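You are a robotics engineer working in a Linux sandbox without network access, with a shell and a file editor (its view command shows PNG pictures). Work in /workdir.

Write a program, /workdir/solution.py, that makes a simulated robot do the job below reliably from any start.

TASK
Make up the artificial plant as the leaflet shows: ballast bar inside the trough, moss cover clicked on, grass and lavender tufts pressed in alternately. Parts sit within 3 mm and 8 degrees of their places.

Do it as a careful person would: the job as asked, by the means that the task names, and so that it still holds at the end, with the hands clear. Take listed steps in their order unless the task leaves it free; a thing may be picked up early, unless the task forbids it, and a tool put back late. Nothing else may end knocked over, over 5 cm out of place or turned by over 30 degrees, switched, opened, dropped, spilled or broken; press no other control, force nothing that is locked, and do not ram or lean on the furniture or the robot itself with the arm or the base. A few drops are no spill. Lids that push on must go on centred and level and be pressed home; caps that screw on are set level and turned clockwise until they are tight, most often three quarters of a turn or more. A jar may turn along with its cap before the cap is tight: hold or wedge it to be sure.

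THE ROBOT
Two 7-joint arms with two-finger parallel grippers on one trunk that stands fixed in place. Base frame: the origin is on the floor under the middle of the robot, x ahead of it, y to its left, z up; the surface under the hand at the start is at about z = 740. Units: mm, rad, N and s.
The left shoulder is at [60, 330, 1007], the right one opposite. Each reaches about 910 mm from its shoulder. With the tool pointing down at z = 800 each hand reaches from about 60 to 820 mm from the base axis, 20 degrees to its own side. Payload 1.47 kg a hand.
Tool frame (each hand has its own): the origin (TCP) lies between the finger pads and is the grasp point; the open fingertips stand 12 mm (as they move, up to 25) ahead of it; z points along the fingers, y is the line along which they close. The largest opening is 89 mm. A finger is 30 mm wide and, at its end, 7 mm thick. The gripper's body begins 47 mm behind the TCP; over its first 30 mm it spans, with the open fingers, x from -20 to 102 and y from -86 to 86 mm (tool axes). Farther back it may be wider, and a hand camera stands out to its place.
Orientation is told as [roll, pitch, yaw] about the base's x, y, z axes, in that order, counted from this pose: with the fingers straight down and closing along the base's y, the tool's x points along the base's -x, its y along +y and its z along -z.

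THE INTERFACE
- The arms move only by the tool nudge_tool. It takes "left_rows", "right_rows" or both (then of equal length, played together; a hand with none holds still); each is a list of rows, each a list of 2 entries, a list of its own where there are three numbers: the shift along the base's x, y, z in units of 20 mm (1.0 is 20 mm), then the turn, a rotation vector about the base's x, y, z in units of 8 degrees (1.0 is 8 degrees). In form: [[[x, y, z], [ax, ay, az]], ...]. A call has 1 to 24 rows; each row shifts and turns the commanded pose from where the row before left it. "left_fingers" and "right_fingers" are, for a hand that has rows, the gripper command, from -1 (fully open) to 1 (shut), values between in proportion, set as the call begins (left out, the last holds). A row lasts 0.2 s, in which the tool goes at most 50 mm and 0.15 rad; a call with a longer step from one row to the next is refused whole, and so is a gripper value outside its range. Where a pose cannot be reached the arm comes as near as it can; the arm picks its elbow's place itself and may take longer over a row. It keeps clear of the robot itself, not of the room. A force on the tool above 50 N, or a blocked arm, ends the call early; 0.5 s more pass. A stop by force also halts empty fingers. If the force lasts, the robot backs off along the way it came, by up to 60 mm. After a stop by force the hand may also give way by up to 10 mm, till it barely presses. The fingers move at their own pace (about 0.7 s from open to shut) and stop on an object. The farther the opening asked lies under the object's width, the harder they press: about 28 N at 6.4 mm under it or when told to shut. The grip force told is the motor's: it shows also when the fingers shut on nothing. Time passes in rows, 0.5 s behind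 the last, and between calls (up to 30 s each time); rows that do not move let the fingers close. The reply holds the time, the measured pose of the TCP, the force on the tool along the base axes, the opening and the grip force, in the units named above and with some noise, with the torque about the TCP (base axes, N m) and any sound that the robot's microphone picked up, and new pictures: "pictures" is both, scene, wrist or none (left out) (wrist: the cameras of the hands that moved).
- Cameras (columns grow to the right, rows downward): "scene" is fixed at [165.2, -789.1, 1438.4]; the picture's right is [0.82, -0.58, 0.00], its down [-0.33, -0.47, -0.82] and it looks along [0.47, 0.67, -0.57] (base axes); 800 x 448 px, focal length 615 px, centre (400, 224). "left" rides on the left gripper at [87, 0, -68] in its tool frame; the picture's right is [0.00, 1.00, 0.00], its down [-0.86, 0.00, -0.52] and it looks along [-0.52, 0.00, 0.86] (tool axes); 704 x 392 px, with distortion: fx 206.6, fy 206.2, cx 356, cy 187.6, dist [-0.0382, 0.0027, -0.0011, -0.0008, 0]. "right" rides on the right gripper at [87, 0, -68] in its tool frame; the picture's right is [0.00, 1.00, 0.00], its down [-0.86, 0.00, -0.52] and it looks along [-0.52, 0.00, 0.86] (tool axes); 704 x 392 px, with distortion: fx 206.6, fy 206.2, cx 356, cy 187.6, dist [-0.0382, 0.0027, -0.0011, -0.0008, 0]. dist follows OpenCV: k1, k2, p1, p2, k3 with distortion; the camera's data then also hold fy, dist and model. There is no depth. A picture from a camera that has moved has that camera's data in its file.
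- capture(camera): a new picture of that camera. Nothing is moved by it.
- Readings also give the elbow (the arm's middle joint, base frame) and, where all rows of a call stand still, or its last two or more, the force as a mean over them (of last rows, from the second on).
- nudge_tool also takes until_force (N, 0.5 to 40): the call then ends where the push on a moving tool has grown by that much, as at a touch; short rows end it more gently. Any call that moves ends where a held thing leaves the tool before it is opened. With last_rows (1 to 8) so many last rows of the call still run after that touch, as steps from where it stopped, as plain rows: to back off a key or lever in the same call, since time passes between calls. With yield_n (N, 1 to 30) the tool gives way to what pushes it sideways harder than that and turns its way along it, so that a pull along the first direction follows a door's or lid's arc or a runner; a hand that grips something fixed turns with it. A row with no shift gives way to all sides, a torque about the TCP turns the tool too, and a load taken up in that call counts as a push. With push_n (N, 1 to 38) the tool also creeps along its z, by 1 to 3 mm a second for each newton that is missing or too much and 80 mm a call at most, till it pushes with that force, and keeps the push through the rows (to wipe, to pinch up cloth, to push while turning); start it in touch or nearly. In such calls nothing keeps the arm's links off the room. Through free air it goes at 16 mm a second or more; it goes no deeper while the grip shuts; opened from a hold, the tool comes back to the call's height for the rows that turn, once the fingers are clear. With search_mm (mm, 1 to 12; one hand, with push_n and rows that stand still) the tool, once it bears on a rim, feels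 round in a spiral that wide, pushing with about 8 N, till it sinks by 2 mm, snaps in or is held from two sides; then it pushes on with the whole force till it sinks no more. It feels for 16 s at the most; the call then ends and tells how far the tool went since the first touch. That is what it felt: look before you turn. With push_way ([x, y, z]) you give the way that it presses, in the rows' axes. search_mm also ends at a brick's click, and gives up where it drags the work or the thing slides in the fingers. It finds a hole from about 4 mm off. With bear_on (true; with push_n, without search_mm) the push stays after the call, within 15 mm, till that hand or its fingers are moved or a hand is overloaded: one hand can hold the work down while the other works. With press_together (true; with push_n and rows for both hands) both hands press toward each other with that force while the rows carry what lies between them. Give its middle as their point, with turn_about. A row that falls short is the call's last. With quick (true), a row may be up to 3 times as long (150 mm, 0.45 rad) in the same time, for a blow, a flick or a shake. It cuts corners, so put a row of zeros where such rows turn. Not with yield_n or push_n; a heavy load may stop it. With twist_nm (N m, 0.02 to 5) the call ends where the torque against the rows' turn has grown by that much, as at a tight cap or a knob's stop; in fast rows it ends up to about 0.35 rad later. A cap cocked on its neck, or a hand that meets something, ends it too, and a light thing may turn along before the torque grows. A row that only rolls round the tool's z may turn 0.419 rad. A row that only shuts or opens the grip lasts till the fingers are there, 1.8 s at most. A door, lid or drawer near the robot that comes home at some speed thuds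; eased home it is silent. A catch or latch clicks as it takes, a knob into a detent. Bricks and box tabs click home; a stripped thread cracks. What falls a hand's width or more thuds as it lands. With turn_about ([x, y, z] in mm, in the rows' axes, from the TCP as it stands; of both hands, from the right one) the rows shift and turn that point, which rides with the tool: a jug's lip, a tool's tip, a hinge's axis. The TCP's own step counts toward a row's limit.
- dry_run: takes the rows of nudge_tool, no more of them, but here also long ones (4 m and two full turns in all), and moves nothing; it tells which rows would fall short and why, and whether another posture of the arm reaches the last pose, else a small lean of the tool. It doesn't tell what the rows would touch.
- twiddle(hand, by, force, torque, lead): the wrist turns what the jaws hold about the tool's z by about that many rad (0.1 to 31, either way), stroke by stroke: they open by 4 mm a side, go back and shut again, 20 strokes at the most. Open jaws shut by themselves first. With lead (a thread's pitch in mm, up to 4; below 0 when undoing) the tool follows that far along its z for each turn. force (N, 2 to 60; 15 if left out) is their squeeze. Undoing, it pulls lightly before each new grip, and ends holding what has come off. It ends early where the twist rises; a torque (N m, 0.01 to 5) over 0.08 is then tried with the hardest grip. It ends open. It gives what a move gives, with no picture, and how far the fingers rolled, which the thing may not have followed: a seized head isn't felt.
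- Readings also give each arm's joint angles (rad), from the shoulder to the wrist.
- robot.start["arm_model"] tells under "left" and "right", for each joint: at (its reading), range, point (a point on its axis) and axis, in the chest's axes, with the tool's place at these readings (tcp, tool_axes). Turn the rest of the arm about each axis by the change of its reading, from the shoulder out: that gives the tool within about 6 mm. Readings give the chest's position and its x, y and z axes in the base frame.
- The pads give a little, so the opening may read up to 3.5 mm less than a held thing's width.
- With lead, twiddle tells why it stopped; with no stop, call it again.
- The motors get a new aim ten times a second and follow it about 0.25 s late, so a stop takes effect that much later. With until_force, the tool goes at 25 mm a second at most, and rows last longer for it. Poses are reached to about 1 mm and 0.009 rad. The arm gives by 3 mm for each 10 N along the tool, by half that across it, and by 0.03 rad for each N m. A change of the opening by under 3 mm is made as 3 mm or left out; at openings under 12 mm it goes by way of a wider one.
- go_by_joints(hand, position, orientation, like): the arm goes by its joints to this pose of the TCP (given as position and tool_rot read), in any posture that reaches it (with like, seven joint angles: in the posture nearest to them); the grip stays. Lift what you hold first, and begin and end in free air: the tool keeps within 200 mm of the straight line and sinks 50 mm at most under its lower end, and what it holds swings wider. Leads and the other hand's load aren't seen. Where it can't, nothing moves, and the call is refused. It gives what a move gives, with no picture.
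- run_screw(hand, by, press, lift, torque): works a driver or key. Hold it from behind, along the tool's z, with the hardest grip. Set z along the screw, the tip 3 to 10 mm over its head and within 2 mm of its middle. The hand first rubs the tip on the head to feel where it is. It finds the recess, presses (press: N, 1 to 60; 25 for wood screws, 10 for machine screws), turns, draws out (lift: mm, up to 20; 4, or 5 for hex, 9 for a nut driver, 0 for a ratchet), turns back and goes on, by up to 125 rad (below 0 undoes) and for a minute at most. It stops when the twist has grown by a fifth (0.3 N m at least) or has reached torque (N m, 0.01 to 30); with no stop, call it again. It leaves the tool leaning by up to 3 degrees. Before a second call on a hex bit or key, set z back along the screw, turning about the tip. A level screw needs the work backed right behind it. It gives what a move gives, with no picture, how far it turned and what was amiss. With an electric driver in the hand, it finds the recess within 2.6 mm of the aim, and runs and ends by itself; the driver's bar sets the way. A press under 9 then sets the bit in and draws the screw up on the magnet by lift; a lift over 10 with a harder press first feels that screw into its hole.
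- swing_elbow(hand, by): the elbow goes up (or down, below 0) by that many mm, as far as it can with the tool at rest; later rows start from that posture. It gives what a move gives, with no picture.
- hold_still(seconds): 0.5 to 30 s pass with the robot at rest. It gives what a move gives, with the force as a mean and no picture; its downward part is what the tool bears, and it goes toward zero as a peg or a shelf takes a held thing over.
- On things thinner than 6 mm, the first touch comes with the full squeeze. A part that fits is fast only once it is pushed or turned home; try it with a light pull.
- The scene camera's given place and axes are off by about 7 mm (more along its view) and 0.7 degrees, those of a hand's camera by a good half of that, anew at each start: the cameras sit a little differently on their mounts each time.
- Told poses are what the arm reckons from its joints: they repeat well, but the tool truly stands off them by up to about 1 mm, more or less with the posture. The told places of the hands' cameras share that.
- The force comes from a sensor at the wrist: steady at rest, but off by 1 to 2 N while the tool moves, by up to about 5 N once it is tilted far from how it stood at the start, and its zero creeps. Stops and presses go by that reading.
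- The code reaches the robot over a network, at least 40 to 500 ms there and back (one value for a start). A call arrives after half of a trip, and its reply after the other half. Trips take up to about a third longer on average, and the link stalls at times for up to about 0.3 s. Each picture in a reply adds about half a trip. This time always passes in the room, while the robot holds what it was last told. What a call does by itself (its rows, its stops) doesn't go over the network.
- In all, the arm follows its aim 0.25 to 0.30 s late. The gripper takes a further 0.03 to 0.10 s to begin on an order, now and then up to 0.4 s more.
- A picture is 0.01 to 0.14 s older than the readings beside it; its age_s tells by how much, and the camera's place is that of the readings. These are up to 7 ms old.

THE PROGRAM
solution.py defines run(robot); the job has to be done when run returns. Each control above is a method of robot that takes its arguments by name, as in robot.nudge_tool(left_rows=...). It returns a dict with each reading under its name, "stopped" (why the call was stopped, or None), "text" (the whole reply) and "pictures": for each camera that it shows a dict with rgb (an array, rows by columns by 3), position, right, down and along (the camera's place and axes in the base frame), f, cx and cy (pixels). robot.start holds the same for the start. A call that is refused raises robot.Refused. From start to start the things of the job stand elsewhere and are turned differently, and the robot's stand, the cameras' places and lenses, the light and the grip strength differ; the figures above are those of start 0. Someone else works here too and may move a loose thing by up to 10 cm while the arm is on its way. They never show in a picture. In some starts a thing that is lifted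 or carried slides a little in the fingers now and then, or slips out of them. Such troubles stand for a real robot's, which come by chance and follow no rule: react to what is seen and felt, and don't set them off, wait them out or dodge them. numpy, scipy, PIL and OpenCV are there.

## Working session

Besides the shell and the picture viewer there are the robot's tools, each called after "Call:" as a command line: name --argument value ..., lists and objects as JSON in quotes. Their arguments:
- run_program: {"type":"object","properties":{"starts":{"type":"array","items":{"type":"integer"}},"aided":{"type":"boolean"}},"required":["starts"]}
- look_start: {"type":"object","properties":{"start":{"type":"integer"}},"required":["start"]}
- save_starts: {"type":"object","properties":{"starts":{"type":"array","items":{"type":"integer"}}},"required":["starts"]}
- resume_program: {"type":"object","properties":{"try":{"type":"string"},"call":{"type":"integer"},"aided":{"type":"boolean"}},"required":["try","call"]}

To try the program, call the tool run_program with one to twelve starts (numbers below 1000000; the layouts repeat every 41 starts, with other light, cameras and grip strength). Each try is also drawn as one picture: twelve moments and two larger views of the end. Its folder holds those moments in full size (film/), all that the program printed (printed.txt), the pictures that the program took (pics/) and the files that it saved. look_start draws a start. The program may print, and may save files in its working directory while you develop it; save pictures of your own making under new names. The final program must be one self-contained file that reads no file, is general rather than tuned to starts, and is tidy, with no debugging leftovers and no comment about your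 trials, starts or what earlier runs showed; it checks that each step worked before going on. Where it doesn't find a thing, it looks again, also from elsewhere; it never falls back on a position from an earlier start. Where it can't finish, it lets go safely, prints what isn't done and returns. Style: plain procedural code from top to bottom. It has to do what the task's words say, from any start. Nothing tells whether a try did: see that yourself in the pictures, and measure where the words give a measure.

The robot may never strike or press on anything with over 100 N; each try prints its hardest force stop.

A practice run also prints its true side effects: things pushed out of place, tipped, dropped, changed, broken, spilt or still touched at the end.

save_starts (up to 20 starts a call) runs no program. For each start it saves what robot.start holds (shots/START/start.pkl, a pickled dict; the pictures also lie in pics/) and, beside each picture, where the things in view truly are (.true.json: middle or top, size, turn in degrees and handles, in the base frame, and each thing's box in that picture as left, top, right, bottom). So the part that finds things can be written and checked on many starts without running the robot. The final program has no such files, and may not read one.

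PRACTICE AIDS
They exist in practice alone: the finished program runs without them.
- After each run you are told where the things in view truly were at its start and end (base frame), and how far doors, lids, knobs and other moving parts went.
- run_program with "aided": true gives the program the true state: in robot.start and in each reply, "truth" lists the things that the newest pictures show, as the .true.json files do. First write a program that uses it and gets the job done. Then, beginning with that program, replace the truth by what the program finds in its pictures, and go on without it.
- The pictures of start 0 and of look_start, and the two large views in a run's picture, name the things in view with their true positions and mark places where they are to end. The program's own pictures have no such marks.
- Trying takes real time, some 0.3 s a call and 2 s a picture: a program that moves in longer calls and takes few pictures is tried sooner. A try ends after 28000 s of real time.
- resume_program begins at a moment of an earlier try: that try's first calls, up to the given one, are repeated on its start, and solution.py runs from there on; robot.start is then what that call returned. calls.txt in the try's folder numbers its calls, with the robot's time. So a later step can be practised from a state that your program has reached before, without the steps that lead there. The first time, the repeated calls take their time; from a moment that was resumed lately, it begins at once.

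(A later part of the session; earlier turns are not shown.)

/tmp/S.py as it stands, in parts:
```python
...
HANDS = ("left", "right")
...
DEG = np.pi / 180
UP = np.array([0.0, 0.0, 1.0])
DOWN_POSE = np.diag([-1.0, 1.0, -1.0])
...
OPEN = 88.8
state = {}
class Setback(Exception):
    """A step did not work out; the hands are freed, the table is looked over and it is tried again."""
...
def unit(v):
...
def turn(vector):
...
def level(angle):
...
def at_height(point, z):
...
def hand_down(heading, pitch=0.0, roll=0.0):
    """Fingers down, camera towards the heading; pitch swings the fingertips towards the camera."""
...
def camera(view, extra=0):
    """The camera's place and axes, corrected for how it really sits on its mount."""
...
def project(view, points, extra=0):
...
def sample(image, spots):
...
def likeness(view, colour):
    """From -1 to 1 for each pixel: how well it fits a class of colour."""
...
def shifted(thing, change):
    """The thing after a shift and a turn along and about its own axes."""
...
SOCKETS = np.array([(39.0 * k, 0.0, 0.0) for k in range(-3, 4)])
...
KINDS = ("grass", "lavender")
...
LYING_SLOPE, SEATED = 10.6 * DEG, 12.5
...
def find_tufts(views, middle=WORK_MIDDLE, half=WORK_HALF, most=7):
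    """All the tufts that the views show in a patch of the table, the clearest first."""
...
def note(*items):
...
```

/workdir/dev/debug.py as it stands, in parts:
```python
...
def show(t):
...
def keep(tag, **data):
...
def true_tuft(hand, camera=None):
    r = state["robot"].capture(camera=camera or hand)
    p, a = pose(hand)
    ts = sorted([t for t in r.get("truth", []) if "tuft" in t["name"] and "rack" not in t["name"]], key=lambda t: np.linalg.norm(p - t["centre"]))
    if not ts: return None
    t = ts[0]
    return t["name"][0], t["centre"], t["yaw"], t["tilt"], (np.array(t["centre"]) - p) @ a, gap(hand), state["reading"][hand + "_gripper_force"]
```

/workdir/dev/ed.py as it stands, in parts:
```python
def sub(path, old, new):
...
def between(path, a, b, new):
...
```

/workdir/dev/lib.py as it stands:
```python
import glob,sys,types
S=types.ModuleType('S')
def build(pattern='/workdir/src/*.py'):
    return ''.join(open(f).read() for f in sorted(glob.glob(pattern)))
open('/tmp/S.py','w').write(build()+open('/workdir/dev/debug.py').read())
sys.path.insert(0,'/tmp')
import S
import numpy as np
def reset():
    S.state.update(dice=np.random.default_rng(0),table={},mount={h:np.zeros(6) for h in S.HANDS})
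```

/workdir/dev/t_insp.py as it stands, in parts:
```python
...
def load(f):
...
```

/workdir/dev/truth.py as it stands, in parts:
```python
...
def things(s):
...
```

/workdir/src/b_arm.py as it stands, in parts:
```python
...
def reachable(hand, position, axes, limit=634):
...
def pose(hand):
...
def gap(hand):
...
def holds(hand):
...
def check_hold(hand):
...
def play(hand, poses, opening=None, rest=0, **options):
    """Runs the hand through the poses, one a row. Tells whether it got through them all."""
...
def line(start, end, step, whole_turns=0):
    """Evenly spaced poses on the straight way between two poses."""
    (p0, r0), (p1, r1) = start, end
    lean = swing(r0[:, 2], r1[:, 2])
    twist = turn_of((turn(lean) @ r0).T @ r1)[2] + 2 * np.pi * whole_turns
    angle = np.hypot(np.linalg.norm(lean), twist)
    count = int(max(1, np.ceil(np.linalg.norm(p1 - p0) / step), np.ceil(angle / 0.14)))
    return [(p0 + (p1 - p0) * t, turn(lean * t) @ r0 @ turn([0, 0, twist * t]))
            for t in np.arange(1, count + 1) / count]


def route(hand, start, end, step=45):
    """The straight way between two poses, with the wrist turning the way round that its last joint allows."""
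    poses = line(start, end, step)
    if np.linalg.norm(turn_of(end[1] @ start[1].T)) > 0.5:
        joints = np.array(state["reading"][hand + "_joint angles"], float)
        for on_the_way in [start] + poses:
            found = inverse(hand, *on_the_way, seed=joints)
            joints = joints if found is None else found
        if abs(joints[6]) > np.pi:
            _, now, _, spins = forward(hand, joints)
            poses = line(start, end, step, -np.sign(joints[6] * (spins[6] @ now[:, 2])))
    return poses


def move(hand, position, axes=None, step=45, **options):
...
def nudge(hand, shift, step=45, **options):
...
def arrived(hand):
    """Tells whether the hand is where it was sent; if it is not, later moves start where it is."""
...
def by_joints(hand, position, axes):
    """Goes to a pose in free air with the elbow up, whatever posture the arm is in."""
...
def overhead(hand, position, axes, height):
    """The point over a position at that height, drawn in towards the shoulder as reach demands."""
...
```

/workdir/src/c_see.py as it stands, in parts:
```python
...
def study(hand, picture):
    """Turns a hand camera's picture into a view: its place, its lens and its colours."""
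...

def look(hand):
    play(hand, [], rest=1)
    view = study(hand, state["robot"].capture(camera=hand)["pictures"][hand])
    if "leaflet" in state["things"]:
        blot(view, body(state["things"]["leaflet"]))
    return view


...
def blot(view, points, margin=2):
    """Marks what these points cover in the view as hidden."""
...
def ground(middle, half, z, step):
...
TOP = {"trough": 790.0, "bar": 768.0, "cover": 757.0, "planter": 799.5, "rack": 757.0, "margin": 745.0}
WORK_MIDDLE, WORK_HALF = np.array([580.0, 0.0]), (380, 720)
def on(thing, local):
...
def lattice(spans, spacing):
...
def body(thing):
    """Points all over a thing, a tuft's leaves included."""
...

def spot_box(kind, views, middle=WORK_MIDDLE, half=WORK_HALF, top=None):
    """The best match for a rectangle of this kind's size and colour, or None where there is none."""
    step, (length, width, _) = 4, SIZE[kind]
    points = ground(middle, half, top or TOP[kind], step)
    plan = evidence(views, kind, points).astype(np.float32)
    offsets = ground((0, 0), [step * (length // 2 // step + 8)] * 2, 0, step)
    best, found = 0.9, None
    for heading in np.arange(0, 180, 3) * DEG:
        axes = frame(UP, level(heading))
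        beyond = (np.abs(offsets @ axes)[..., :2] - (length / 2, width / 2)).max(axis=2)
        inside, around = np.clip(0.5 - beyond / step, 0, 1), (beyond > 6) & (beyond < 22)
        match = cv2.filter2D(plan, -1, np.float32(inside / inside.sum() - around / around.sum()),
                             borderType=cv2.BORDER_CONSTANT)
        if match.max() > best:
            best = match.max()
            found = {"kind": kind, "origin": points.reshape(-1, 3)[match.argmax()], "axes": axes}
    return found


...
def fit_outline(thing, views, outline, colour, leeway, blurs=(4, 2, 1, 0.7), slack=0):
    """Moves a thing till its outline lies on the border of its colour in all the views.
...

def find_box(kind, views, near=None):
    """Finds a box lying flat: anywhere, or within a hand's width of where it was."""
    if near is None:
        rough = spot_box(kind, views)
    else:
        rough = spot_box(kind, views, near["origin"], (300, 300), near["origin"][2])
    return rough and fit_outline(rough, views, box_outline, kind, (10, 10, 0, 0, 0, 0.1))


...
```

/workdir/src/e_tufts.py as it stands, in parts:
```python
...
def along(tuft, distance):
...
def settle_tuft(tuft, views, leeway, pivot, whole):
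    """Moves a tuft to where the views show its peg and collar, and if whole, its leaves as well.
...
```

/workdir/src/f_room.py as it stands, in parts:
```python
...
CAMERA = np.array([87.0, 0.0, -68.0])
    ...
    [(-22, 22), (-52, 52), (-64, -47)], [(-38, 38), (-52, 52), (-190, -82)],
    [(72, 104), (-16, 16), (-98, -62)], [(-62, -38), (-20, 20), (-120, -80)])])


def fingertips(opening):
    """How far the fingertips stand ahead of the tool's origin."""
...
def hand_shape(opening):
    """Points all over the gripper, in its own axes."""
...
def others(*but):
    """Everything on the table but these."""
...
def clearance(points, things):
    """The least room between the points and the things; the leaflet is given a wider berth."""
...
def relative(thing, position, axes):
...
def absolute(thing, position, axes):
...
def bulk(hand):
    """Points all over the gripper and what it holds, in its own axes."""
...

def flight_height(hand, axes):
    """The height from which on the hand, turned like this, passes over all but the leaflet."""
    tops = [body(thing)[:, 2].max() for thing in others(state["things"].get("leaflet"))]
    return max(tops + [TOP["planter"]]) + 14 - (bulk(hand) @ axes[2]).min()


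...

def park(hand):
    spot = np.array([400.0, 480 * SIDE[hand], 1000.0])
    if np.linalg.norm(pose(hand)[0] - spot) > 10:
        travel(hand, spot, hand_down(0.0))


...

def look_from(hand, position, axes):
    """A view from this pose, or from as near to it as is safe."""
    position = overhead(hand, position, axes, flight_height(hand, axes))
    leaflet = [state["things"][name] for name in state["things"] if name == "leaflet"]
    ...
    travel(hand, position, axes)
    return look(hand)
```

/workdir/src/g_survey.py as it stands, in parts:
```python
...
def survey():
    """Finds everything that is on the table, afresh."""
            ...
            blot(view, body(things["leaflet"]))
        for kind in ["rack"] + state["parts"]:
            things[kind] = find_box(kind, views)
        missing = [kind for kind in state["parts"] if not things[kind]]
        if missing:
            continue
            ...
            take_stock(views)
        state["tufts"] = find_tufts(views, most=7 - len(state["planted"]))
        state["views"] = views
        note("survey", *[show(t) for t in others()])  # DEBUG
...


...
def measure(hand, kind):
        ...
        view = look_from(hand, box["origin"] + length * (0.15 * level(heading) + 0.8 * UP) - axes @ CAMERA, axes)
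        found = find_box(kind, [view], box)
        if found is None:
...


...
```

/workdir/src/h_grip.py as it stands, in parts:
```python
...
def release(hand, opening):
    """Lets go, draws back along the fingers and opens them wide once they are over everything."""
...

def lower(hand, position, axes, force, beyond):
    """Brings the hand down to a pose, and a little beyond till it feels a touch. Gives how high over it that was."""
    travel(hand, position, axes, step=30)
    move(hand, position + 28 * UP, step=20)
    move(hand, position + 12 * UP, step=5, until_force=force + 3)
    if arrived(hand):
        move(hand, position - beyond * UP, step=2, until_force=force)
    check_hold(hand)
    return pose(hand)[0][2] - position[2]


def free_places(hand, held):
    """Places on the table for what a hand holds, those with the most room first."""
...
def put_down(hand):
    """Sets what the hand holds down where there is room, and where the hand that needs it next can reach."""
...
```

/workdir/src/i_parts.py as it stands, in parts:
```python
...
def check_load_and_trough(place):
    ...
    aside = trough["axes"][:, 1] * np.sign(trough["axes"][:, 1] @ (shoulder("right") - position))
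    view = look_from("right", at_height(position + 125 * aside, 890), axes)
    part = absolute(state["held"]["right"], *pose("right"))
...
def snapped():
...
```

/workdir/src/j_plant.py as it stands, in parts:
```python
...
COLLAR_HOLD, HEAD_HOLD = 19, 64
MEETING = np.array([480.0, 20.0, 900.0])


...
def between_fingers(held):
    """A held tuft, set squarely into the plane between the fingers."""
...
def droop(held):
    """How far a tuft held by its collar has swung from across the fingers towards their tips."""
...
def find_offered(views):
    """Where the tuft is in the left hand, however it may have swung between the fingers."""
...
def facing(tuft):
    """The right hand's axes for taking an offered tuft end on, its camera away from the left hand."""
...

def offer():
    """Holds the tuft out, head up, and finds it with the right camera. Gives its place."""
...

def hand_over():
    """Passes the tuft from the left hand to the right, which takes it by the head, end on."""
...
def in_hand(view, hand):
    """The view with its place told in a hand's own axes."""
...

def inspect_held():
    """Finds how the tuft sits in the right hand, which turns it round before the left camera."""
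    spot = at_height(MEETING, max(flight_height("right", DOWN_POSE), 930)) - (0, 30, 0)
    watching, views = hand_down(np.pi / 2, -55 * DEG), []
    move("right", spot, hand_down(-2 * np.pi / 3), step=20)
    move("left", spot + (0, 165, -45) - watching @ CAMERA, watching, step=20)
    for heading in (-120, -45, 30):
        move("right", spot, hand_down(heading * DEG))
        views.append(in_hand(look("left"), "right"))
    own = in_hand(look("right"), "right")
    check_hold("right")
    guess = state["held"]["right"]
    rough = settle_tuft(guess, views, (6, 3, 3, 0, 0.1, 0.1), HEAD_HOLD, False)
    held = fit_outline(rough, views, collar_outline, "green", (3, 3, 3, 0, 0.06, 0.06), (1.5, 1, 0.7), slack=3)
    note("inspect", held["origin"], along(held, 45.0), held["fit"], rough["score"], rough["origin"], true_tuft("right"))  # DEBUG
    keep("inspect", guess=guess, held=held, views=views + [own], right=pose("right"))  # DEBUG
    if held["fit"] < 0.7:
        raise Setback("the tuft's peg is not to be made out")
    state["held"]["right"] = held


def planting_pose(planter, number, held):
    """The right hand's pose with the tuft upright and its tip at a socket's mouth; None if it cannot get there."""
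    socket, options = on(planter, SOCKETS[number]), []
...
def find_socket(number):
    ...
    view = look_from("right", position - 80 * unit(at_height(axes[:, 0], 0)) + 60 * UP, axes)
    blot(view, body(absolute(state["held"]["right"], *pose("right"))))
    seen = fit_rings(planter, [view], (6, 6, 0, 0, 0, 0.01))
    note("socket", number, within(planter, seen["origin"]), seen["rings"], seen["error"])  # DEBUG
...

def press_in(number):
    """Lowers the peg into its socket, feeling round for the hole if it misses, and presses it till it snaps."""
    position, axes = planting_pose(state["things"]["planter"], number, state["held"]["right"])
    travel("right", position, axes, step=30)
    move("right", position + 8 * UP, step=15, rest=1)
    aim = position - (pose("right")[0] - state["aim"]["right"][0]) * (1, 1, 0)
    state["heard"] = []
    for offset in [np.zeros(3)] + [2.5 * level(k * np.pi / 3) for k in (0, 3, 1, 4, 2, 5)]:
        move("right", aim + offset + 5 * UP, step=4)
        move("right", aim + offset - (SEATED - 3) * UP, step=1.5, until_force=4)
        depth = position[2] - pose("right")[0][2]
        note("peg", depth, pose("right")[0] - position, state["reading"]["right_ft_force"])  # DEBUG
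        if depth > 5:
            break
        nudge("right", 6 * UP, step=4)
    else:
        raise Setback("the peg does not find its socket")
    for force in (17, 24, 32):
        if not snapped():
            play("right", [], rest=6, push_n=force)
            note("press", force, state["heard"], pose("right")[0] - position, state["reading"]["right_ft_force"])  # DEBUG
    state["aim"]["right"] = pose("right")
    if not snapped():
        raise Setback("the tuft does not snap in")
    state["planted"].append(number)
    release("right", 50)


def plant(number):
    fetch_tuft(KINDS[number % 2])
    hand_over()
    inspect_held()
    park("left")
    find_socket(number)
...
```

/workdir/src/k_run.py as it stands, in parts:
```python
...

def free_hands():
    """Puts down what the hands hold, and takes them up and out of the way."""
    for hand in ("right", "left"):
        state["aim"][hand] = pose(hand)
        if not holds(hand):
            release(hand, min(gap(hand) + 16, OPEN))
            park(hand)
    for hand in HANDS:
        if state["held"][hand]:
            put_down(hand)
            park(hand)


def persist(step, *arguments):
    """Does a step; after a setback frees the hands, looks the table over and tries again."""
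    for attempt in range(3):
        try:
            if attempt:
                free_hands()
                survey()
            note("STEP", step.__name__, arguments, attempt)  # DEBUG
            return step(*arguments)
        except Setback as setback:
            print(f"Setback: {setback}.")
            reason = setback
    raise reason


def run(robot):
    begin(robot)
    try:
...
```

View /workdir/dev/a.png

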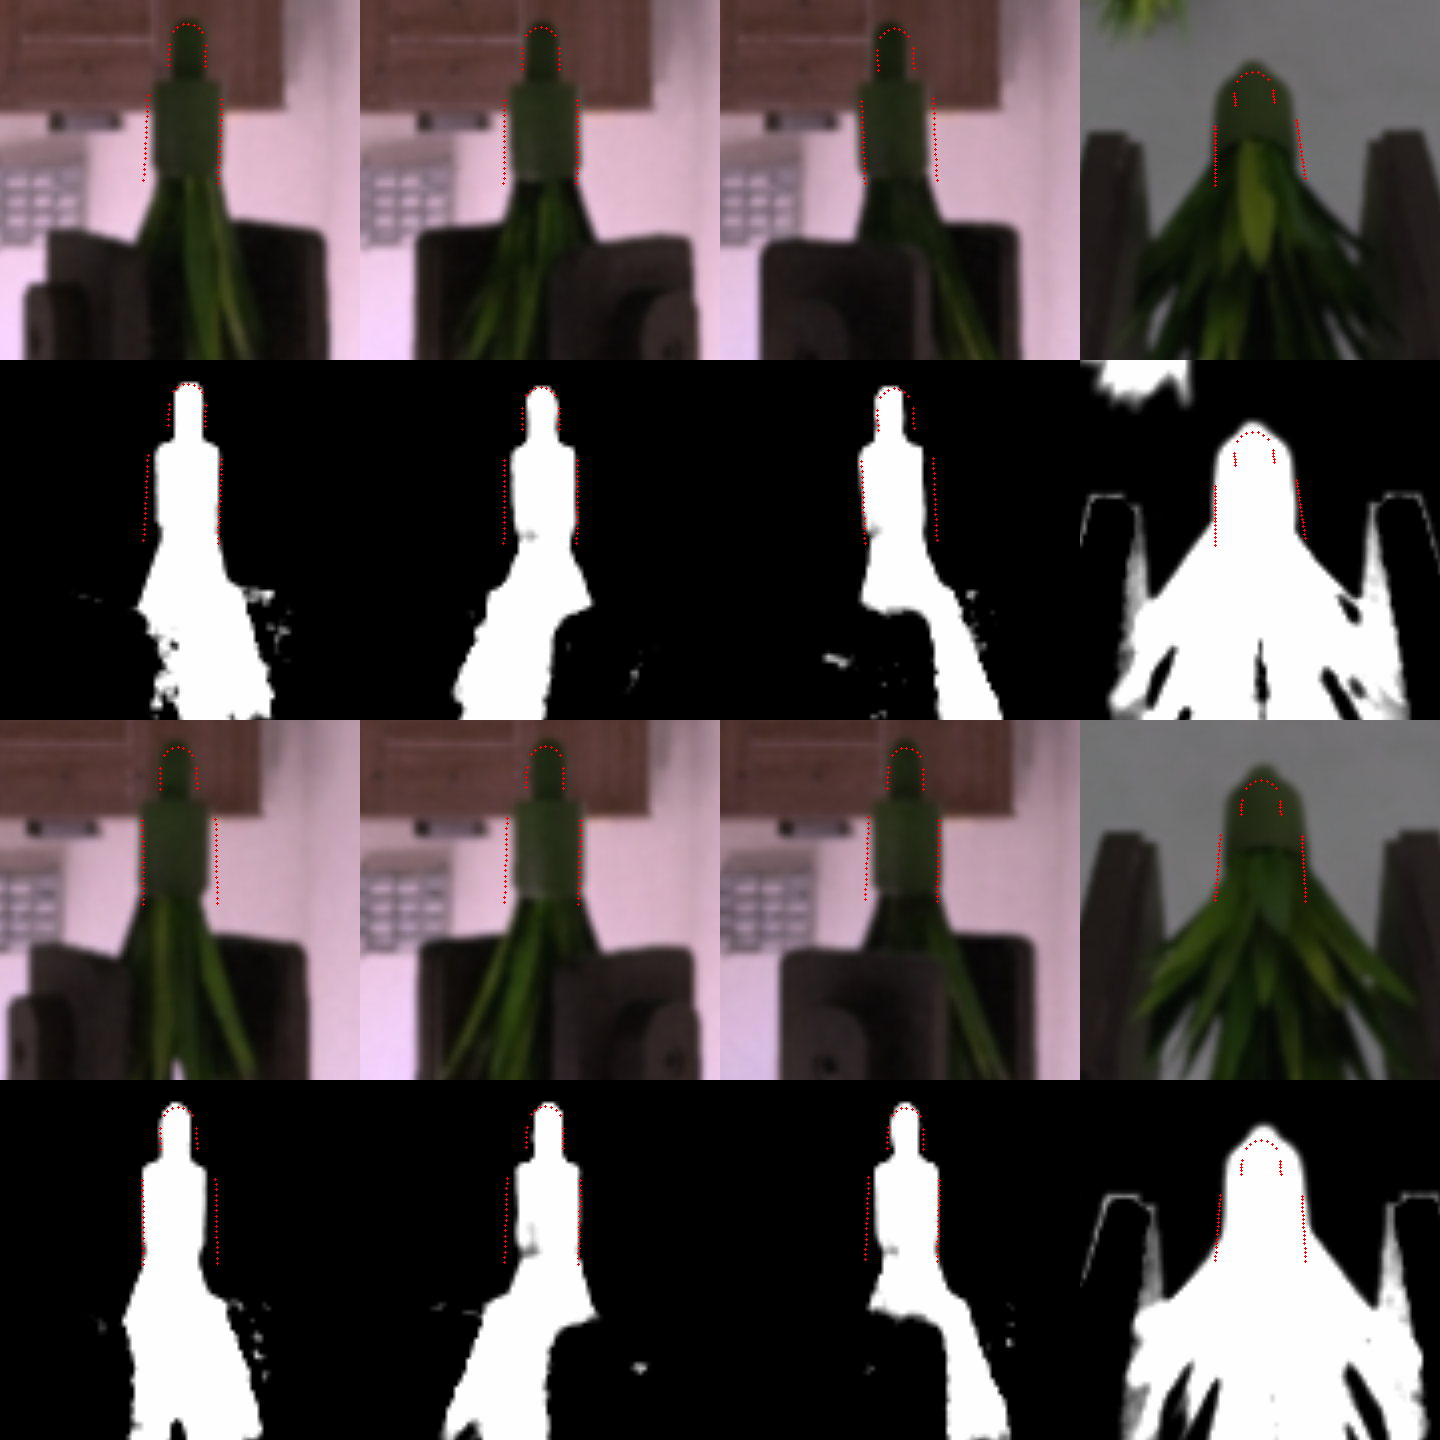

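```bash
cd /workdir && cat >> src/e_tufts.py <<'E'


def trace_peg(view, tuft):
    """Pixels on the middle line of a tuft's peg and collar, and the pixel of its tip (or None)."""
    green, axis = likeness(view, "green"), tuft["axes"][:, 0]
    across = unit(np.cross(axis, along(tuft, 15.0) - camera(view)[0]))
    steps, middle = np.arange(-52, 53) / 4, []
    for s in np.arange(3.0, 28, 2):
        points = along(tuft, s) + np.outer(steps, across)
        runs = ndimage.label(sample(green, project(view, points)) > 0)[0]
        run = runs == runs[len(runs) // 2 - 8:len(runs) // 2 + 9].max()
        if runs[run][0] and not (run[0] or run[-1]) and 4 < np.ptp(steps[run]) < 17:
            middle.append(project(view, points[run].mean(axis=0)))
    spots = project(view, along(tuft, 9 - np.arange(100) / 4))
    inside = sample(green, spots) > 0
    return np.reshape(middle, (-1, 2)), spots[inside.argmin()] if inside[0] and not inside.all() else None


def peg_misfit(view, tuft, trace, extra=0):
    """By how many pixels a trace lies off the tuft's middle line, and its end off the tuft's rounded tip."""
    middle, tip = trace
    ball, collar = project(view, along(tuft, np.array([3.5, 30])), extra)
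    ahead = unit(ball - collar)
    radius = 3.2 * view["lens"][0] / np.linalg.norm(along(tuft, 3.5) - camera(view)[0])
    return np.r_[(middle - ball) @ (-ahead[1], ahead[0]), [] if tip is None else [2 * ((tip - ball) @ ahead - radius)]]


def fit_peg(tuft, own, views):
    """Moves a held tuft to where its own hand's camera and the other hand's show its peg and collar.

    The other camera may be off a little. The result carries the number of views that "agree" with it.
    """
    scale, change = np.array([4, 3, 3, 0, 0.1, 0.1, 2, 2, 0, 0, 0, 0]), np.zeros(12)

    def misfits(values):
        moved = shifted(tuft, (values * scale)[:6])
        return [peg_misfit(view, moved, trace, 0 if view is own else (values * scale)[6:])
                for view, trace in zip([own] + views, traces)]

    for _ in range(3):
        traces = [trace_peg(view, shifted(tuft, (change * scale)[:6])) for view in [own] + views]
        change = least_squares(lambda values: np.concatenate(misfits(values) + [0.3 * values]), change,
                               loss="soft_l1", f_scale=0.4).x
    agree = sum(len(misfit) > 7 and np.median(np.abs(misfit)) < 0.6 for misfit in misfits(change)[1:])
    note("peg fit", [np.round(m, 1)[[0, len(m) // 2, -2, -1]] for m in misfits(change) if len(m) > 2], (change * scale)[6:8])  # DEBUG
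    return dict(shifted(tuft, (change * scale)[:6]), agree=agree)
E
cat > /tmp/t.py <<'E'
import sys; sys.path.insert(0,'/workdir/dev')
from t_insp import *
S.state['reading']={'time':0}
for f in sorted(glob.glob('runs/018_start0/keep_*_inspect.pkl')):
    d=load(f)
    rough=S.settle_tuft(d['guess'],d['views'][:3],(6,3,3,0,.1,.1),64,False)
    h=S.fit_peg(rough,d['views'][3],d['views'][:3])
    print(h['origin'],S.along(h,45.),h['axes'][:,0]/S.DEG,h['agree'], d['guess']['origin'])
E
python3 /tmp/t.py
```

```text
0 peg fit [array([0.5, 0.4, 0.2, 0. ]), array([-0.3, -0.2,  0.3,  0.2]), array([ 0.4,  0.6,  0.6, -0.5]), array([-0.2, -0.2, -0.3,  0.1])] [ 0.35 -3.67]
[-2.64  0.71 67.93] [-1.27  1.09 22.95] [  1.74   0.48 -57.27] 3 [ 1.05 -0.79 66.59]
0 peg fit [array([ 0.5,  0.3,  0.2, -0. ]), array([-0.2, -0. ,  0.1,  0. ]), array([0.5, 0.5, 0.7, 0. ]), array([-0.7, -0.3, -0.5, -0. ])] [ 0.3  -3.33]
[-2.38 -0.54 66.61] [-2.01  0.56 21.63] [  0.47   1.4  -57.28] 3 [-0.09 -1.13 67.08]
0 peg fit [array([ 0.7,  0.4,  0.4, -0. ]), array([-0. ,  0.1,  0.1, -0.4]), array([0.3, 0.3, 0.7, 0.2]), array([-0.5, -0.5, -0.3,  0.1])] [ 0.56 -2.82]
[-3.48 -0.46 69.18] [-2.82  0.59 24.2 ] [  0.84   1.34 -57.27] 3 [-0.59 -0.66 69.21]
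```

```bash
cd /workdir && cat > /tmp/e.py <<'E'
import sys; sys.path.insert(0,'/workdir/dev')
from ed import *
# --- travel with local heights
sub('f_room.py','''[(72, 104), (-16, 16), (-98, -62)], [(-62, -38), (-20, 20), (-120, -80)])])
''','''[(72, 104), (-16, 16), (-98, -62)], [(-62, -38), (-20, 20), (-120, -80)])]
    + [lattice([(-45, 45), (-45, 45), (-300, -210)], 40)])
LOW = 772.0
''')
between('f_room.py','def flight_height','def park','''def top(thing):
    return body(thing)[:, 2].max()


def skyline():
    """The height of the highest thing on the table, the leaflet aside."""
    return max([top(thing) for thing in others() if thing["kind"] != "leaflet"] + [TOP["planter"]])


def flight_height(hand, axes, floor=None):
    """The height from which on the hand, turned like this, passes over the skyline or a lower floor."""
    return (floor or skyline()) + 14 - (bulk(hand) @ axes[2]).min()


def way_over(hand, position, axes, floor, step, farthest=np.inf):
    """Poses that lead up to clear the floor and across, to the pose or over it."""
    start = state["aim"][hand]
    first, last = ((overhead(hand, place, spin, flight_height(hand, spin, floor)), spin) for place, spin in (start, (position, axes)))
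    second, third = ((np.minimum(place, (farthest, np.inf, np.inf)), spin) for place, spin in (first, last))
    across = [(at_height(place, max(place[2], flight_height(hand, spin, floor))), spin)
              for place, spin in route(hand, second, third, step)]
    return line(start, first, step), line(first, second, step) + across + line(third, last, step)


def travel(hand, position, axes):
    """Goes up, across over everything and round the leaflet, and ends at the pose or over it.

    What the hand holds is carried slowly and no higher than need be, so that a fall does little harm.
    """
    points, sky = bulk(hand), skyline()
    step, floors = (20, [LOW, TOP["planter"]]) if state["held"][hand] else (38, [])
    for floor, farthest in [(floor, np.inf) for floor in floors + [sky]] + [(sky, 520)]:
        upward, across = way_over(hand, position, axes, floor, step, farthest)
        taller = [thing for thing in others() if top(thing) > floor + 4]
        if min(clearance(place + points @ spin.T, taller) for place, spin in across) > (24 if floor < sky else 6):
            break
    if not play(hand, upward + across):
        raise Setback(f"the {hand} hand was stopped on its way")
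    if not arrived(hand) and not by_joints(hand, *across[-1]):
        raise Setback(f"the {hand} hand does not get to where it should be")


''')
sub('b_arm.py','''    count = int(max(1, np.ceil(np.linalg.norm(p1 - p0) / step), np.ceil(angle / 0.14)))
''','''    count = int(np.ceil(max(np.linalg.norm(p1 - p0) / step, angle / 0.14) - 1e-6))
''')
sub('b_arm.py','''    poses = line(start, end, step)
    if np''','''    poses = line(start, end, step) or [end]
    if np''')
between('h_grip.py','def lower','def free_places','''def lower(hand, position, axes, force, beyond):
    """Brings the hand down to a pose, and a little beyond till it feels a touch. Gives how high over it that was."""
    travel(hand, position, axes)
    if state["aim"][hand][0][2] < position[2] + 14 or move(hand, position + 12 * UP, step=5, until_force=force + 3):
        move(hand, position - beyond * UP, step=2, until_force=force)
    check_hold(hand)
    return pose(hand)[0][2] - position[2]


''')
sub('c_see.py','''def find_box(kind, views, near=None):
    """Finds a box lying flat: anywhere, or within a hand's width of where it was."""
    if near is None:
        rough = spot_box(kind, views)
    else:
        rough = spot_box(kind, views, near["origin"], (300, 300), near["origin"][2])
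    return rough and fit_outline(rough, views, box_outline, kind, (10, 10, 0, 0, 0, 0.1))
''','''def find_box(kind, views, middle=WORK_MIDDLE, half=WORK_HALF):
    """Finds a box lying flat in a patch of the table, and keeps its ends the way round they were."""
    rough, before = spot_box(kind, views, middle, half), state["things"].get(kind)
    if rough and before and rough["axes"][:, 0] @ before["axes"][:, 0] < 0:
        rough["axes"] = rough["axes"] @ turn(np.pi * UP)
    return rough and fit_outline(rough, views, box_outline, kind, (10, 10, 0, 0, 0, 0.1))
''')
sub('c_see.py','''def spot_box(kind, views, middle=WORK_MIDDLE, half=WORK_HALF, top=None):''','''def spot_box(kind, views, middle, half):''')
sub('c_see.py','ground(middle, half, top or TOP[kind], step)','ground(middle, half, TOP[kind], step)')
sub('g_survey.py','find_box(kind, [view], box)','find_box(kind, [view], box["origin"], (300, 300))')
sub('c_see.py','''def look(hand):
    play(hand, [], rest=1)
    view = study(hand, state["robot"].capture(camera=hand)["pictures"][hand])
    if "leaflet" in state["things"]:
        blot(view, body(state["things"]["leaflet"]))
    return view
''','''def snapshot(hand):
    play(hand, [], rest=1)
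    return study(hand, state["robot"].capture(camera=hand)["pictures"][hand])


def look(hand, past_load=True):
    """A view in which the leaflet's pictures, and unless told otherwise what the hand holds, count as hidden."""
    view = snapshot(hand)
    if "leaflet" in state["things"]:
        blot(view, body(state["things"]["leaflet"]))
    if past_load and state["held"][hand]:
        blot(view, body(absolute(state["held"][hand], *pose(hand))), 5)
    return view
''')
sub('f_room.py','def look_from(hand, position, axes):','def look_from(hand, position, axes, past_load=True):')
sub('f_room.py','    return look(hand)','    return look(hand, past_load)')
sub('i_parts.py','890), axes)','890), axes, past_load=False)')
sub('g_survey.py','''            play(hand, [], rest=1)
            views.append(study(hand, state["robot"].capture(camera=hand)["pictures"][hand]))
''','''            views.append(snapshot(hand))
            if state["held"][hand]:
                blot(views[-1], body(absolute(state["held"][hand], *pose(hand))), 5)
''')
sub('g_survey.py','''        for kind in ["rack"] + state["parts"]:
            things[kind] = find_box(kind, views)
        missing = [kind for kind in state["parts"] if not things[kind]]
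''','''        in_hand = [held["kind"] for held in state["held"].values() if held]
        lying = [kind for kind in state["parts"] if kind not in in_hand]
        for kind in ["rack"] + lying:
            things[kind] = find_box(kind, views)
        missing = [kind for kind in lying if not things[kind]]
''')
sub('g_survey.py','''        state["tufts"] = find_tufts(views, most=7 - len(state["planted"]))
''','''        state["tufts"] = find_tufts(views, most=7 - len(state["planted"]) - sum(kind in KINDS for kind in in_hand))
''')
# --- hand-over
sub('j_plant.py','''MEETING = np.array([480.0, 20.0, 900.0])
''','')
between('j_plant.py','def offer','def hand_over','''def meeting_pose(held):
    """The left hand's pose for the hand-over: as low as there is room for both hands, with the tuft's head up."""
    axes = hand_down(np.pi / 2, -np.clip(droop(held) + 65 * DEG, 40 * DEG, 95 * DEG))
    low, tall = ([thing for thing in others() if (top(thing) > LOW + 4) == is_tall] for is_tall in (False, True))
    for z, y, x in itertools.product((845, 875, 910, 950, 1000), (60, 0, 120, 180), (500, 450)):
        position = np.array([x, y, z], float)
        tuft = absolute(held, position, axes)
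        takes = [(along(tuft, s), facing(tuft) @ turn([0, 0, spin * DEG])) for s, spin in ((67.0, 0), (150.0, 0), (150.0, -80))]
        points = np.vstack([position + bulk("left") @ axes.T] + [place + hand_shape(OPEN) @ spin.T for place, spin in takes])
        if (points[:, 2].min() > LOW + 10 and clearance(points, tall) > 35 and reachable("left", position, axes)
                and all(reachable("right", *take, 625) for take in takes)):
            return position, axes
    raise Setback("there is no room for the hands to meet")


def offer():
    """Holds the tuft out and finds it with the right camera. Gives its place."""
    for _ in range(3):
        held = state["held"]["left"]
        position, axes = meeting_pose(held)
        travel("left", position, axes)
        move("left", position, step=20)
        tuft, views = absolute(held, *pose("left")), []
        for spin in (-80, 0):
            spun = facing(tuft) @ turn([0, 0, spin * DEG])
            if not views:
                travel("right", along(tuft, 170.0), spun)
            move("right", along(tuft, 150.0), spun)
            views.append(look("right"))
        check_hold("left")
        seen = find_offered(views)
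        note("offered", position, droop(held) / DEG, droop(relative(seen, *pose("left"))) / DEG, show(seen), true_tuft("right"))  # DEBUG
        keep("offered", tuft=tuft, seen=seen, views=views, left=pose("left"))  # DEBUG
        if seen["score"] < 0.4:
            break
        state["held"]["left"] = dict(between_fingers(relative(seen, *pose("left"))), width=held["width"])
        if abs(droop(state["held"]["left"]) - droop(held)) < 12 * DEG:
            return seen
        park("right")
    raise Setback("the tuft in the left hand is not to be made out")


''')
between('j_plant.py','def inspect_held','def planting_pose','''def inspect_held():
    """Finds how the tuft sits in the right hand, which turns it round before the left camera."""
    spot = at_height(state["aim"]["right"][0], max(flight_height("right", DOWN_POSE), 940))
    watching, views = hand_down(np.pi / 2, -55 * DEG), []
    travel("left", spot + (0, 225, -45) - watching @ CAMERA, watching)
    travel("right", spot, hand_down(-2 * np.pi / 3))
    move("left", spot + (0, 165, -45) - watching @ CAMERA, step=20)
    for heading in (-120, -45, 30):
        move("right", spot, hand_down(heading * DEG))
        views.append(in_hand(look("left"), "right"))
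    own = in_hand(look("right", past_load=False), "right")
    nudge("left", (0, 90, 0))
    check_hold("right")
    guess = state["held"]["right"]
    held = fit_peg(settle_tuft(guess, views, (8, 3, 4, 0, 0.15, 0.15), HEAD_HOLD, False), own, views)
    note("inspect", held["origin"], along(held, 45.0), held["agree"], true_tuft("right"))  # DEBUG
    keep("inspect", guess=guess, held=held, views=views + [own], right=pose("right"))  # DEBUG
    if held["agree"] < 2 or held["axes"][2, 0] > -np.cos(20 * DEG):
        raise Setback("the tuft does not sit well in the right hand")
    state["held"]["right"] = held


''')
sub('j_plant.py','''    blot(view, body(absolute(state["held"]["right"], *pose("right"))))
''','')
between('j_plant.py','def press_in','def plant(','''def press_in(number):
    """Lowers the peg into its socket, feeling round for the hole if it misses, and presses it till it snaps."""
    held, planter = state["held"]["right"], state["things"]["planter"]
    position, axes = planting_pose(planter, number, held)

    def tip():
        return absolute(held, *pose("right"))["origin"] - on(planter, SOCKETS[number])

    travel("right", position, axes)
    state["heard"] = []
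    around = [radius * level(angle) for radius, count in ((2, 6), (3.8, 10)) for angle in np.arange(count) * 2 * np.pi / count]
    for offset in [np.zeros(3)] + around:
        move("right", position + offset + 7 * UP, step=8, rest=1)
        miss = (tip() - offset) * (1, 1, 0)
        move("right", position + offset - miss - (SEATED - 2) * UP, step=1.5, until_force=4)
        note("peg", offset @ axes, tip() @ axes, state["reading"]["right_ft_force"])  # DEBUG
        if tip()[2] < -6:
            break
        nudge("right", 6 * UP, step=4)
    else:
        raise Setback("the peg does not find its socket")
    for force in (17, 24, 32):
        if not snapped():
            play("right", [], rest=6, push_n=force)
            note("press", force, state["heard"], tip() @ axes, state["reading"]["right_ft_force"])  # DEBUG
    state["aim"]["right"] = pose("right")
    if not snapped():
        raise Setback("the tuft does not snap in")
    state["planted"].append(number)
    release("right", 50)


''')
between('k_run.py','def free_hands','def run(','''def free_hands():
    """Puts down what the hands hold, and takes them up and out of the way."""
    for hand in ("right", "left"):
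        state["aim"][hand] = pose(hand)
        if not holds(hand):
            release(hand, min(gap(hand) + 16, OPEN))
        park(hand)
    for hand in HANDS:
        if state["held"][hand]:
            survey()
            put_down(hand)
            park(hand)


def persist(step, *arguments):
    """Does a step; after a setback frees the hands, looks the table over and tries again."""
    for attempt in range(6):
        try:
            if attempt:
                free_hands()
                survey()
            note("STEP", step.__name__, arguments, attempt)  # DEBUG
            return step(*arguments)
        except Setback as setback:
            print(f"Setback: {setback}.")
            reason = setback
    raise reason


''')
sub('k_run.py','''    free_hands()
    note("END"''','''    persist(free_hands)
    note("END"''')
E
python3 /tmp/e.py && sed -i 's/    r = state\["robot"\].capture(camera=camera or hand)/    if "truth" not in state["reading"]: return None\n&/' dev/debug.py && python3 dev/build.py
```

```text
1636 lines
```

Call:
run_program --starts '[0,1]' --aided true

```text
start 0: the program ran to its end; ended at 364 s after 219 calls; force stops 0; side effects: none; picture: runs/019_start0/film.png
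truly, at the start (base frame, mm): plant trough middle [589.0, -123.0, 765.0], turned 0.0 degrees; ballast bar middle [714.0, -403.0, 754.0], turned -108.0 degrees; moss cover middle [574.0, -228.0, 748.0], turned -1.0 degrees; grass tuft middle [444.0, 322.0, 753.0], turned -173.0 degrees; lavender tuft middle [557.0, -2.0, 753.0], turned 3.0 degrees; grass tuft middle [441.0, 6.0, 753.0], turned -74.0 degrees; lavender tuft middle [672.0, 123.0, 753.0], turned 113.0 degrees; grass tuft middle [704.0, 20.0, 753.0], turned -71.0 degrees; lavender tuft middle [705.0, 271.0, 753.0], turned -50.0 degrees; grass tuft middle [385.0, 171.0, 753.0], turned 137.0 degrees; tuft rack middle [550.0, 245.0, 748.0], turned -90.0 degrees
truly, at the end (base frame, mm): plant trough middle [589.0, -122.0, 765.0], turned 0.0 degrees; ballast bar middle [590.0, -122.0, 758.0], turned 179.0 degrees; moss cover middle [576.0, -223.0, 748.0], turned -1.0 degrees; grass tuft middle [444.0, 322.0, 753.0], turned -173.0 degrees; lavender tuft middle [557.0, -2.0, 753.0], turned 3.0 degrees; grass tuft middle [441.0, 6.0, 753.0], turned -74.0 degrees; lavender tuft middle [672.0, 123.0, 753.0], turned 113.0 degrees; grass tuft middle [704.0, 20.0, 753.0], turned -71.0 degrees; lavender tuft middle [705.0, 271.0, 753.0], turned -50.0 degrees; grass tuft middle [385.0, 171.0, 753.0], turned 137.0 degrees; tuft rack middle [550.0, 245.0, 748.0], turned -90.0 degrees
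h-0.2> <cover [ 576.5 -222.5  757. ] h-0.7> <l [706.  274.8 751.7] h-137 s10 q0.51> <g [445.8 317.6 752.1] h86 s10 q0.50> <l [558.4  -5.1 751.9] h-74 s9 q0.44> <g [380.7 168.9 751.7] h51 s11 q0.41> <l [672.  126.8 751.6] h23 s10 q0.39> <g [710.7  22.6 751.6] h-158 s9 q0.34> <g [445.    7.5 751.7] h-164 s10 q0.31>
184 STEP click_cover_on () 2
191 measure right <trough [ 688.3 -782.9  790. ] h-89.9> 0.44 275.69 None None
Setback: the trough is not where it was.
229 survey <leaflet [840.6 -28.  871.7] h90.0> <rack [549.6 247.7 757. ] h90.0> <trough [603.4 606.4 790. ] h0.4> <cover [ 577.4 -222.6  757. ] h-0.4> <l [558.3  -1.7 752. ] h-75 s9 q0.57> <g [382.1 169.  751.9] h50 s10 q0.50> <l [707.9 274.7 751.5] h-139 s9 q0.47> <g [446.6 317.8 751.8] h86 s9 q0.47> <l [672.1 127.  751.7] h22 s11 q0.45> <g [710.3  23.9 751.6] h-161 s10 q0.39> <g [444.8   7.8 751.8] h-163 s9 q0.39>
229 STEP click_cover_on () 3
237 measure left <trough [580.5 612.5 790. ] h0.2> 0.46 23.82 None None
240 measure left <trough [563.8 615.5 790. ] h0.1> 0.43 16.99 None None
251 grasp left trough 0.00 [-0.41 -0.51 -0.35]
Setback: the fingers did not shut on the trough.
288 survey <leaflet [840.6 -28.  871.7] h90.0> <rack [549.2 244.4 757. ] h90.2> <trough [600.  608.5 790. ] h0.3> <cover [ 577.4 -222.3  757. ] h-0.4> <l [557.8  -1.1 752. ] h-76 s9 q0.60> <g [382.9 170.8 752. ] h55 s8 q0.48> <l [674.1 126.  752.4] h22 s10 q0.46> <g [448.    9.2 751.9] h-167 s11 q0.44> <l [709.5 275.3 752.2] h-138 s10 q0.41> <g [711.6  23.8 751.9] h-161 s10 q0.41> <g [446.5 316.7 751.9] h85 s10 q0.38>
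288 STEP click_cover_on () 4
294 measure left <trough [578.6 613.5 790. ] h-0.2> 0.44 22.40 None None
297 measure left <trough [562.3 614.7 790. ] h0.0> 0.46 16.37 None None
308 grasp left trough 0.00 [-0.89 -0.58  0.55]
Setback: the fingers did not shut on the trough.
340 survey <leaflet [840.6 -32.  871.7] h90.0> <rack [550.4 248.1 757. ] h89.4> <trough [ 597.8 -644.6  790. ] h-1.6> <cover [ 576.6 -222.4  757. ] h-0.6> <l [707.5 273.6 751.8] h-139 s10 q0.52> <g [446.1 317.4 752.2] h88 s11 q0.50> <l [559.3  -3.2 752. ] h-76 s9 q0.44> <l [672.1 126.7 752. ] h23 s11 q0.40> <g [380.4 168.3 751.5] h50 s9 q0.39> <g [710.7  23.5 751.4] h-161 s8 q0.34> <g [443.4   7.4 751.6] h-165 s11 q0.31>
340 STEP click_cover_on () 5
345 measure right <trough [ 688.1 -779.6  790. ] h-89.8> 0.50 282.50 None None
Setback: the trough is not where it was.
Not finished: the trough is not where it was.
350 STEP free_hands () 0
364 END 0

start 1: the program ran to its end; ended at 1152 s after 635 calls; force stops 0; side effects: none; picture: runs/019_start1/film.png
truly, at the start (base frame, mm): plant trough middle [534.0, -152.0, 765.0], turned -8.0 degrees; ballast bar middle [638.0, -423.0, 754.0], turned 162.0 degrees; moss cover middle [573.0, -263.0, 748.0], turned 174.0 degrees; grass tuft middle [477.0, 309.0, 753.0], turned -13.0 degrees; lavender tuft middle [565.0, -14.0, 753.0], turned -89.0 degrees; grass tuft middle [670.0, 50.0, 753.0], turned -88.0 degrees; lavender tuft middle [690.0, 292.0, 753.0], turned 117.0 degrees; grass tuft middle [460.0, -10.0, 753.0], turned 19.0 degrees; lavender tuft middle [306.0, 22.0, 753.0], turned -105.0 degrees; grass tuft middle [673.0, 146.0, 753.0], turned -151.0 degrees; tuft rack middle [550.0, 245.0, 748.0], turned -90.0 degrees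; leaflet middle [858.0, 2.0, 873.0], turned -91.0 degrees
truly, at the end (base frame, mm): plant trough middle [537.0, -150.0, 765.0], turned -8.0 degrees; moss cover middle [537.0, -150.0, 791.0], turned 172.0 degrees; grass tuft middle [421.0, -133.0, 832.0], turned -165.0 degrees; lavender tuft middle [537.0, -150.0, 832.0], turned 68.0 degrees; grass tuft middle [498.0, -144.0, 832.0], turned 128.0 degrees; lavender tuft middle [614.0, -161.0, 832.0], turned 69.0 degrees; grass tuft middle [652.0, -167.0, 832.0], turned 86.0 degrees; lavender tuft middle [459.0, -139.0, 832.0], turned 67.0 degrees; grass tuft middle [575.0, -156.0, 832.0], turned 89.0 degrees; tuft rack middle [550.0, 245.0, 748.0], turned -90.0 degrees
truly, parts that move: light switch rocker turns from -7 (shut) to 7 (open) degrees: 7 at the start, 7 to 7 on the way, 7 at the end
9] h28 s11 q1.77>
856 grasp left lavender 14.00 [-1.34  0.48 -0.09]
878 offered [500.  60. 845.] -9.91 -10.21 <l [498.4  33.7 858.8] h-86 s65 q1.20> ('l', [498.0, 33.0, 859.0], -12.0, 26, array([ -0.46,   0.6 , 104.1 ]), 88.7, 0.1)
886 received 68.00 31.70 [-0.9, -0.1, 1.0]
910 peg fit [array([-0. , -0. ,  0.2, -0. ]), array([-0.3, -0. ,  2. ,  0.6]), array([0.1, 0. , 2.1, 0.1]), array([-0. , -0.1,  2.2, -1.2])] [0.03 1.95]
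910 inspect [-1.13 -1.65 65.86] [ 0.73 -0.59 20.91] 3 ('l', [500.0, 24.0, 938.0], 107.0, 2, array([ 0.45, -0.15, 22.6 ]), 31.7, 27.9)
918 socket 1 [-0.13 -0.83  0.  ] [1, 3] 0.07
927 peg [0. 0. 0.] [0.16 0.08 9.59] [0.3, 0.5, 3.7]
929 press 17 ['heard: snap'] [ 2.17 -0.22 10.95] [-4.2, -1.2, 15.8]
935 STEP plant (3,) 0
935 chosen <l [565.4 -12.5 752.1] h-172 s10 q0.61> left True 1.50 1.44 34
947 examine <l [565.8 -12.6 752.7] h-177 s11 q1.81>
961 grasp left lavender 14.40 [-1.59  0.73  0.73]
978 offered [500.  60. 845.] -9.78 -7.55 <l [500.   33.9 856. ] h-87 s63 q1.07> ('l', [499.0, 34.0, 857.0], -12.0, 27, array([  0.26,   0.27, 103.01]), 88.7, 0.1)
986 received 69.00 31.70 [-2.1, -1.1, 1.2]
1011 peg fit [array([-0.2, -0. ,  0. , -0. ]), array([-0.2,  0.1,  0.3, -0. ]), array([-0.2,  0.1, -0.3, -0.5]), array([-0. ,  0.1,  0.6,  0.7])] [0.57 2.32]
1011 inspect [-0.38 -1.59 65.68] [-1.11 -0.37 20.7 ] 3 ('l', [500.0, 23.0, 938.0], 106.0, 1, array([-1.12, -0.33, 22.8 ]), 31.7, 27.4)
1019 socket 3 [-0.41  0.54  0.  ] [3, 5] 0.14
1028 peg [0. 0. 0.] [ 0.04 -1.01  9.46] [-0.3, 0.4, 3.5]
1030 press 17 ['heard: snap'] [ 0.89 -1.22 10.44] [-5.5, -1.8, 16.9]
1036 STEP plant (5,) 0
1036 chosen <l [307.8  25.9 752.1] h168 s9 q0.69> left True 1.50 1.54 34
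1047 examine <l [307.4  22.2 753. ] h168 s11 q1.86>
1062 grasp left lavender 14.00 [-0.83  0.23  0.9 ]
1080 offered [500.  60. 845.] -9.67 -10.98 <l [499.6  36.7 855.5] h-93 s66 q1.11> ('l', [500.0, 33.0, 859.0], -13.0, 26, array([  0.49,  -0.14, 103.47]), 88.7, 0.0)
1088 received 74.00 31.70 [-0.2, -0.2, 1.1]
1113 peg fit [array([-0. , -0.4,  0. , -0.1]), array([ 0. ,  0. ,  0.3, -0.3]), array([-0.5, -0.4, -0.1,  0.2]), array([0.4, 0.3, 0.2, 0.1])] [0.51 1.9 ]
1113 inspect [ 1.01  0.81 67.92] [ 2.95  0.16 22.97] 3 ('l', [502.0, 26.0, 943.0], 106.0, 3, array([ 2.16,  0.46, 24.31]), 31.7, 28.2)
1122 socket 5 [ 0.04 -0.02  0.  ] [5] 0.00
1131 peg [0. 0. 0.] [ 0.09 -0.36  9.64] [-0.3, -0.3, 1.2]
1133 press 17 ['heard: snap'] [ 1.54 -0.65 11.27] [-4.8, -2.3, 16.0]
1139 STEP free_hands () 0
1152 END 7
```

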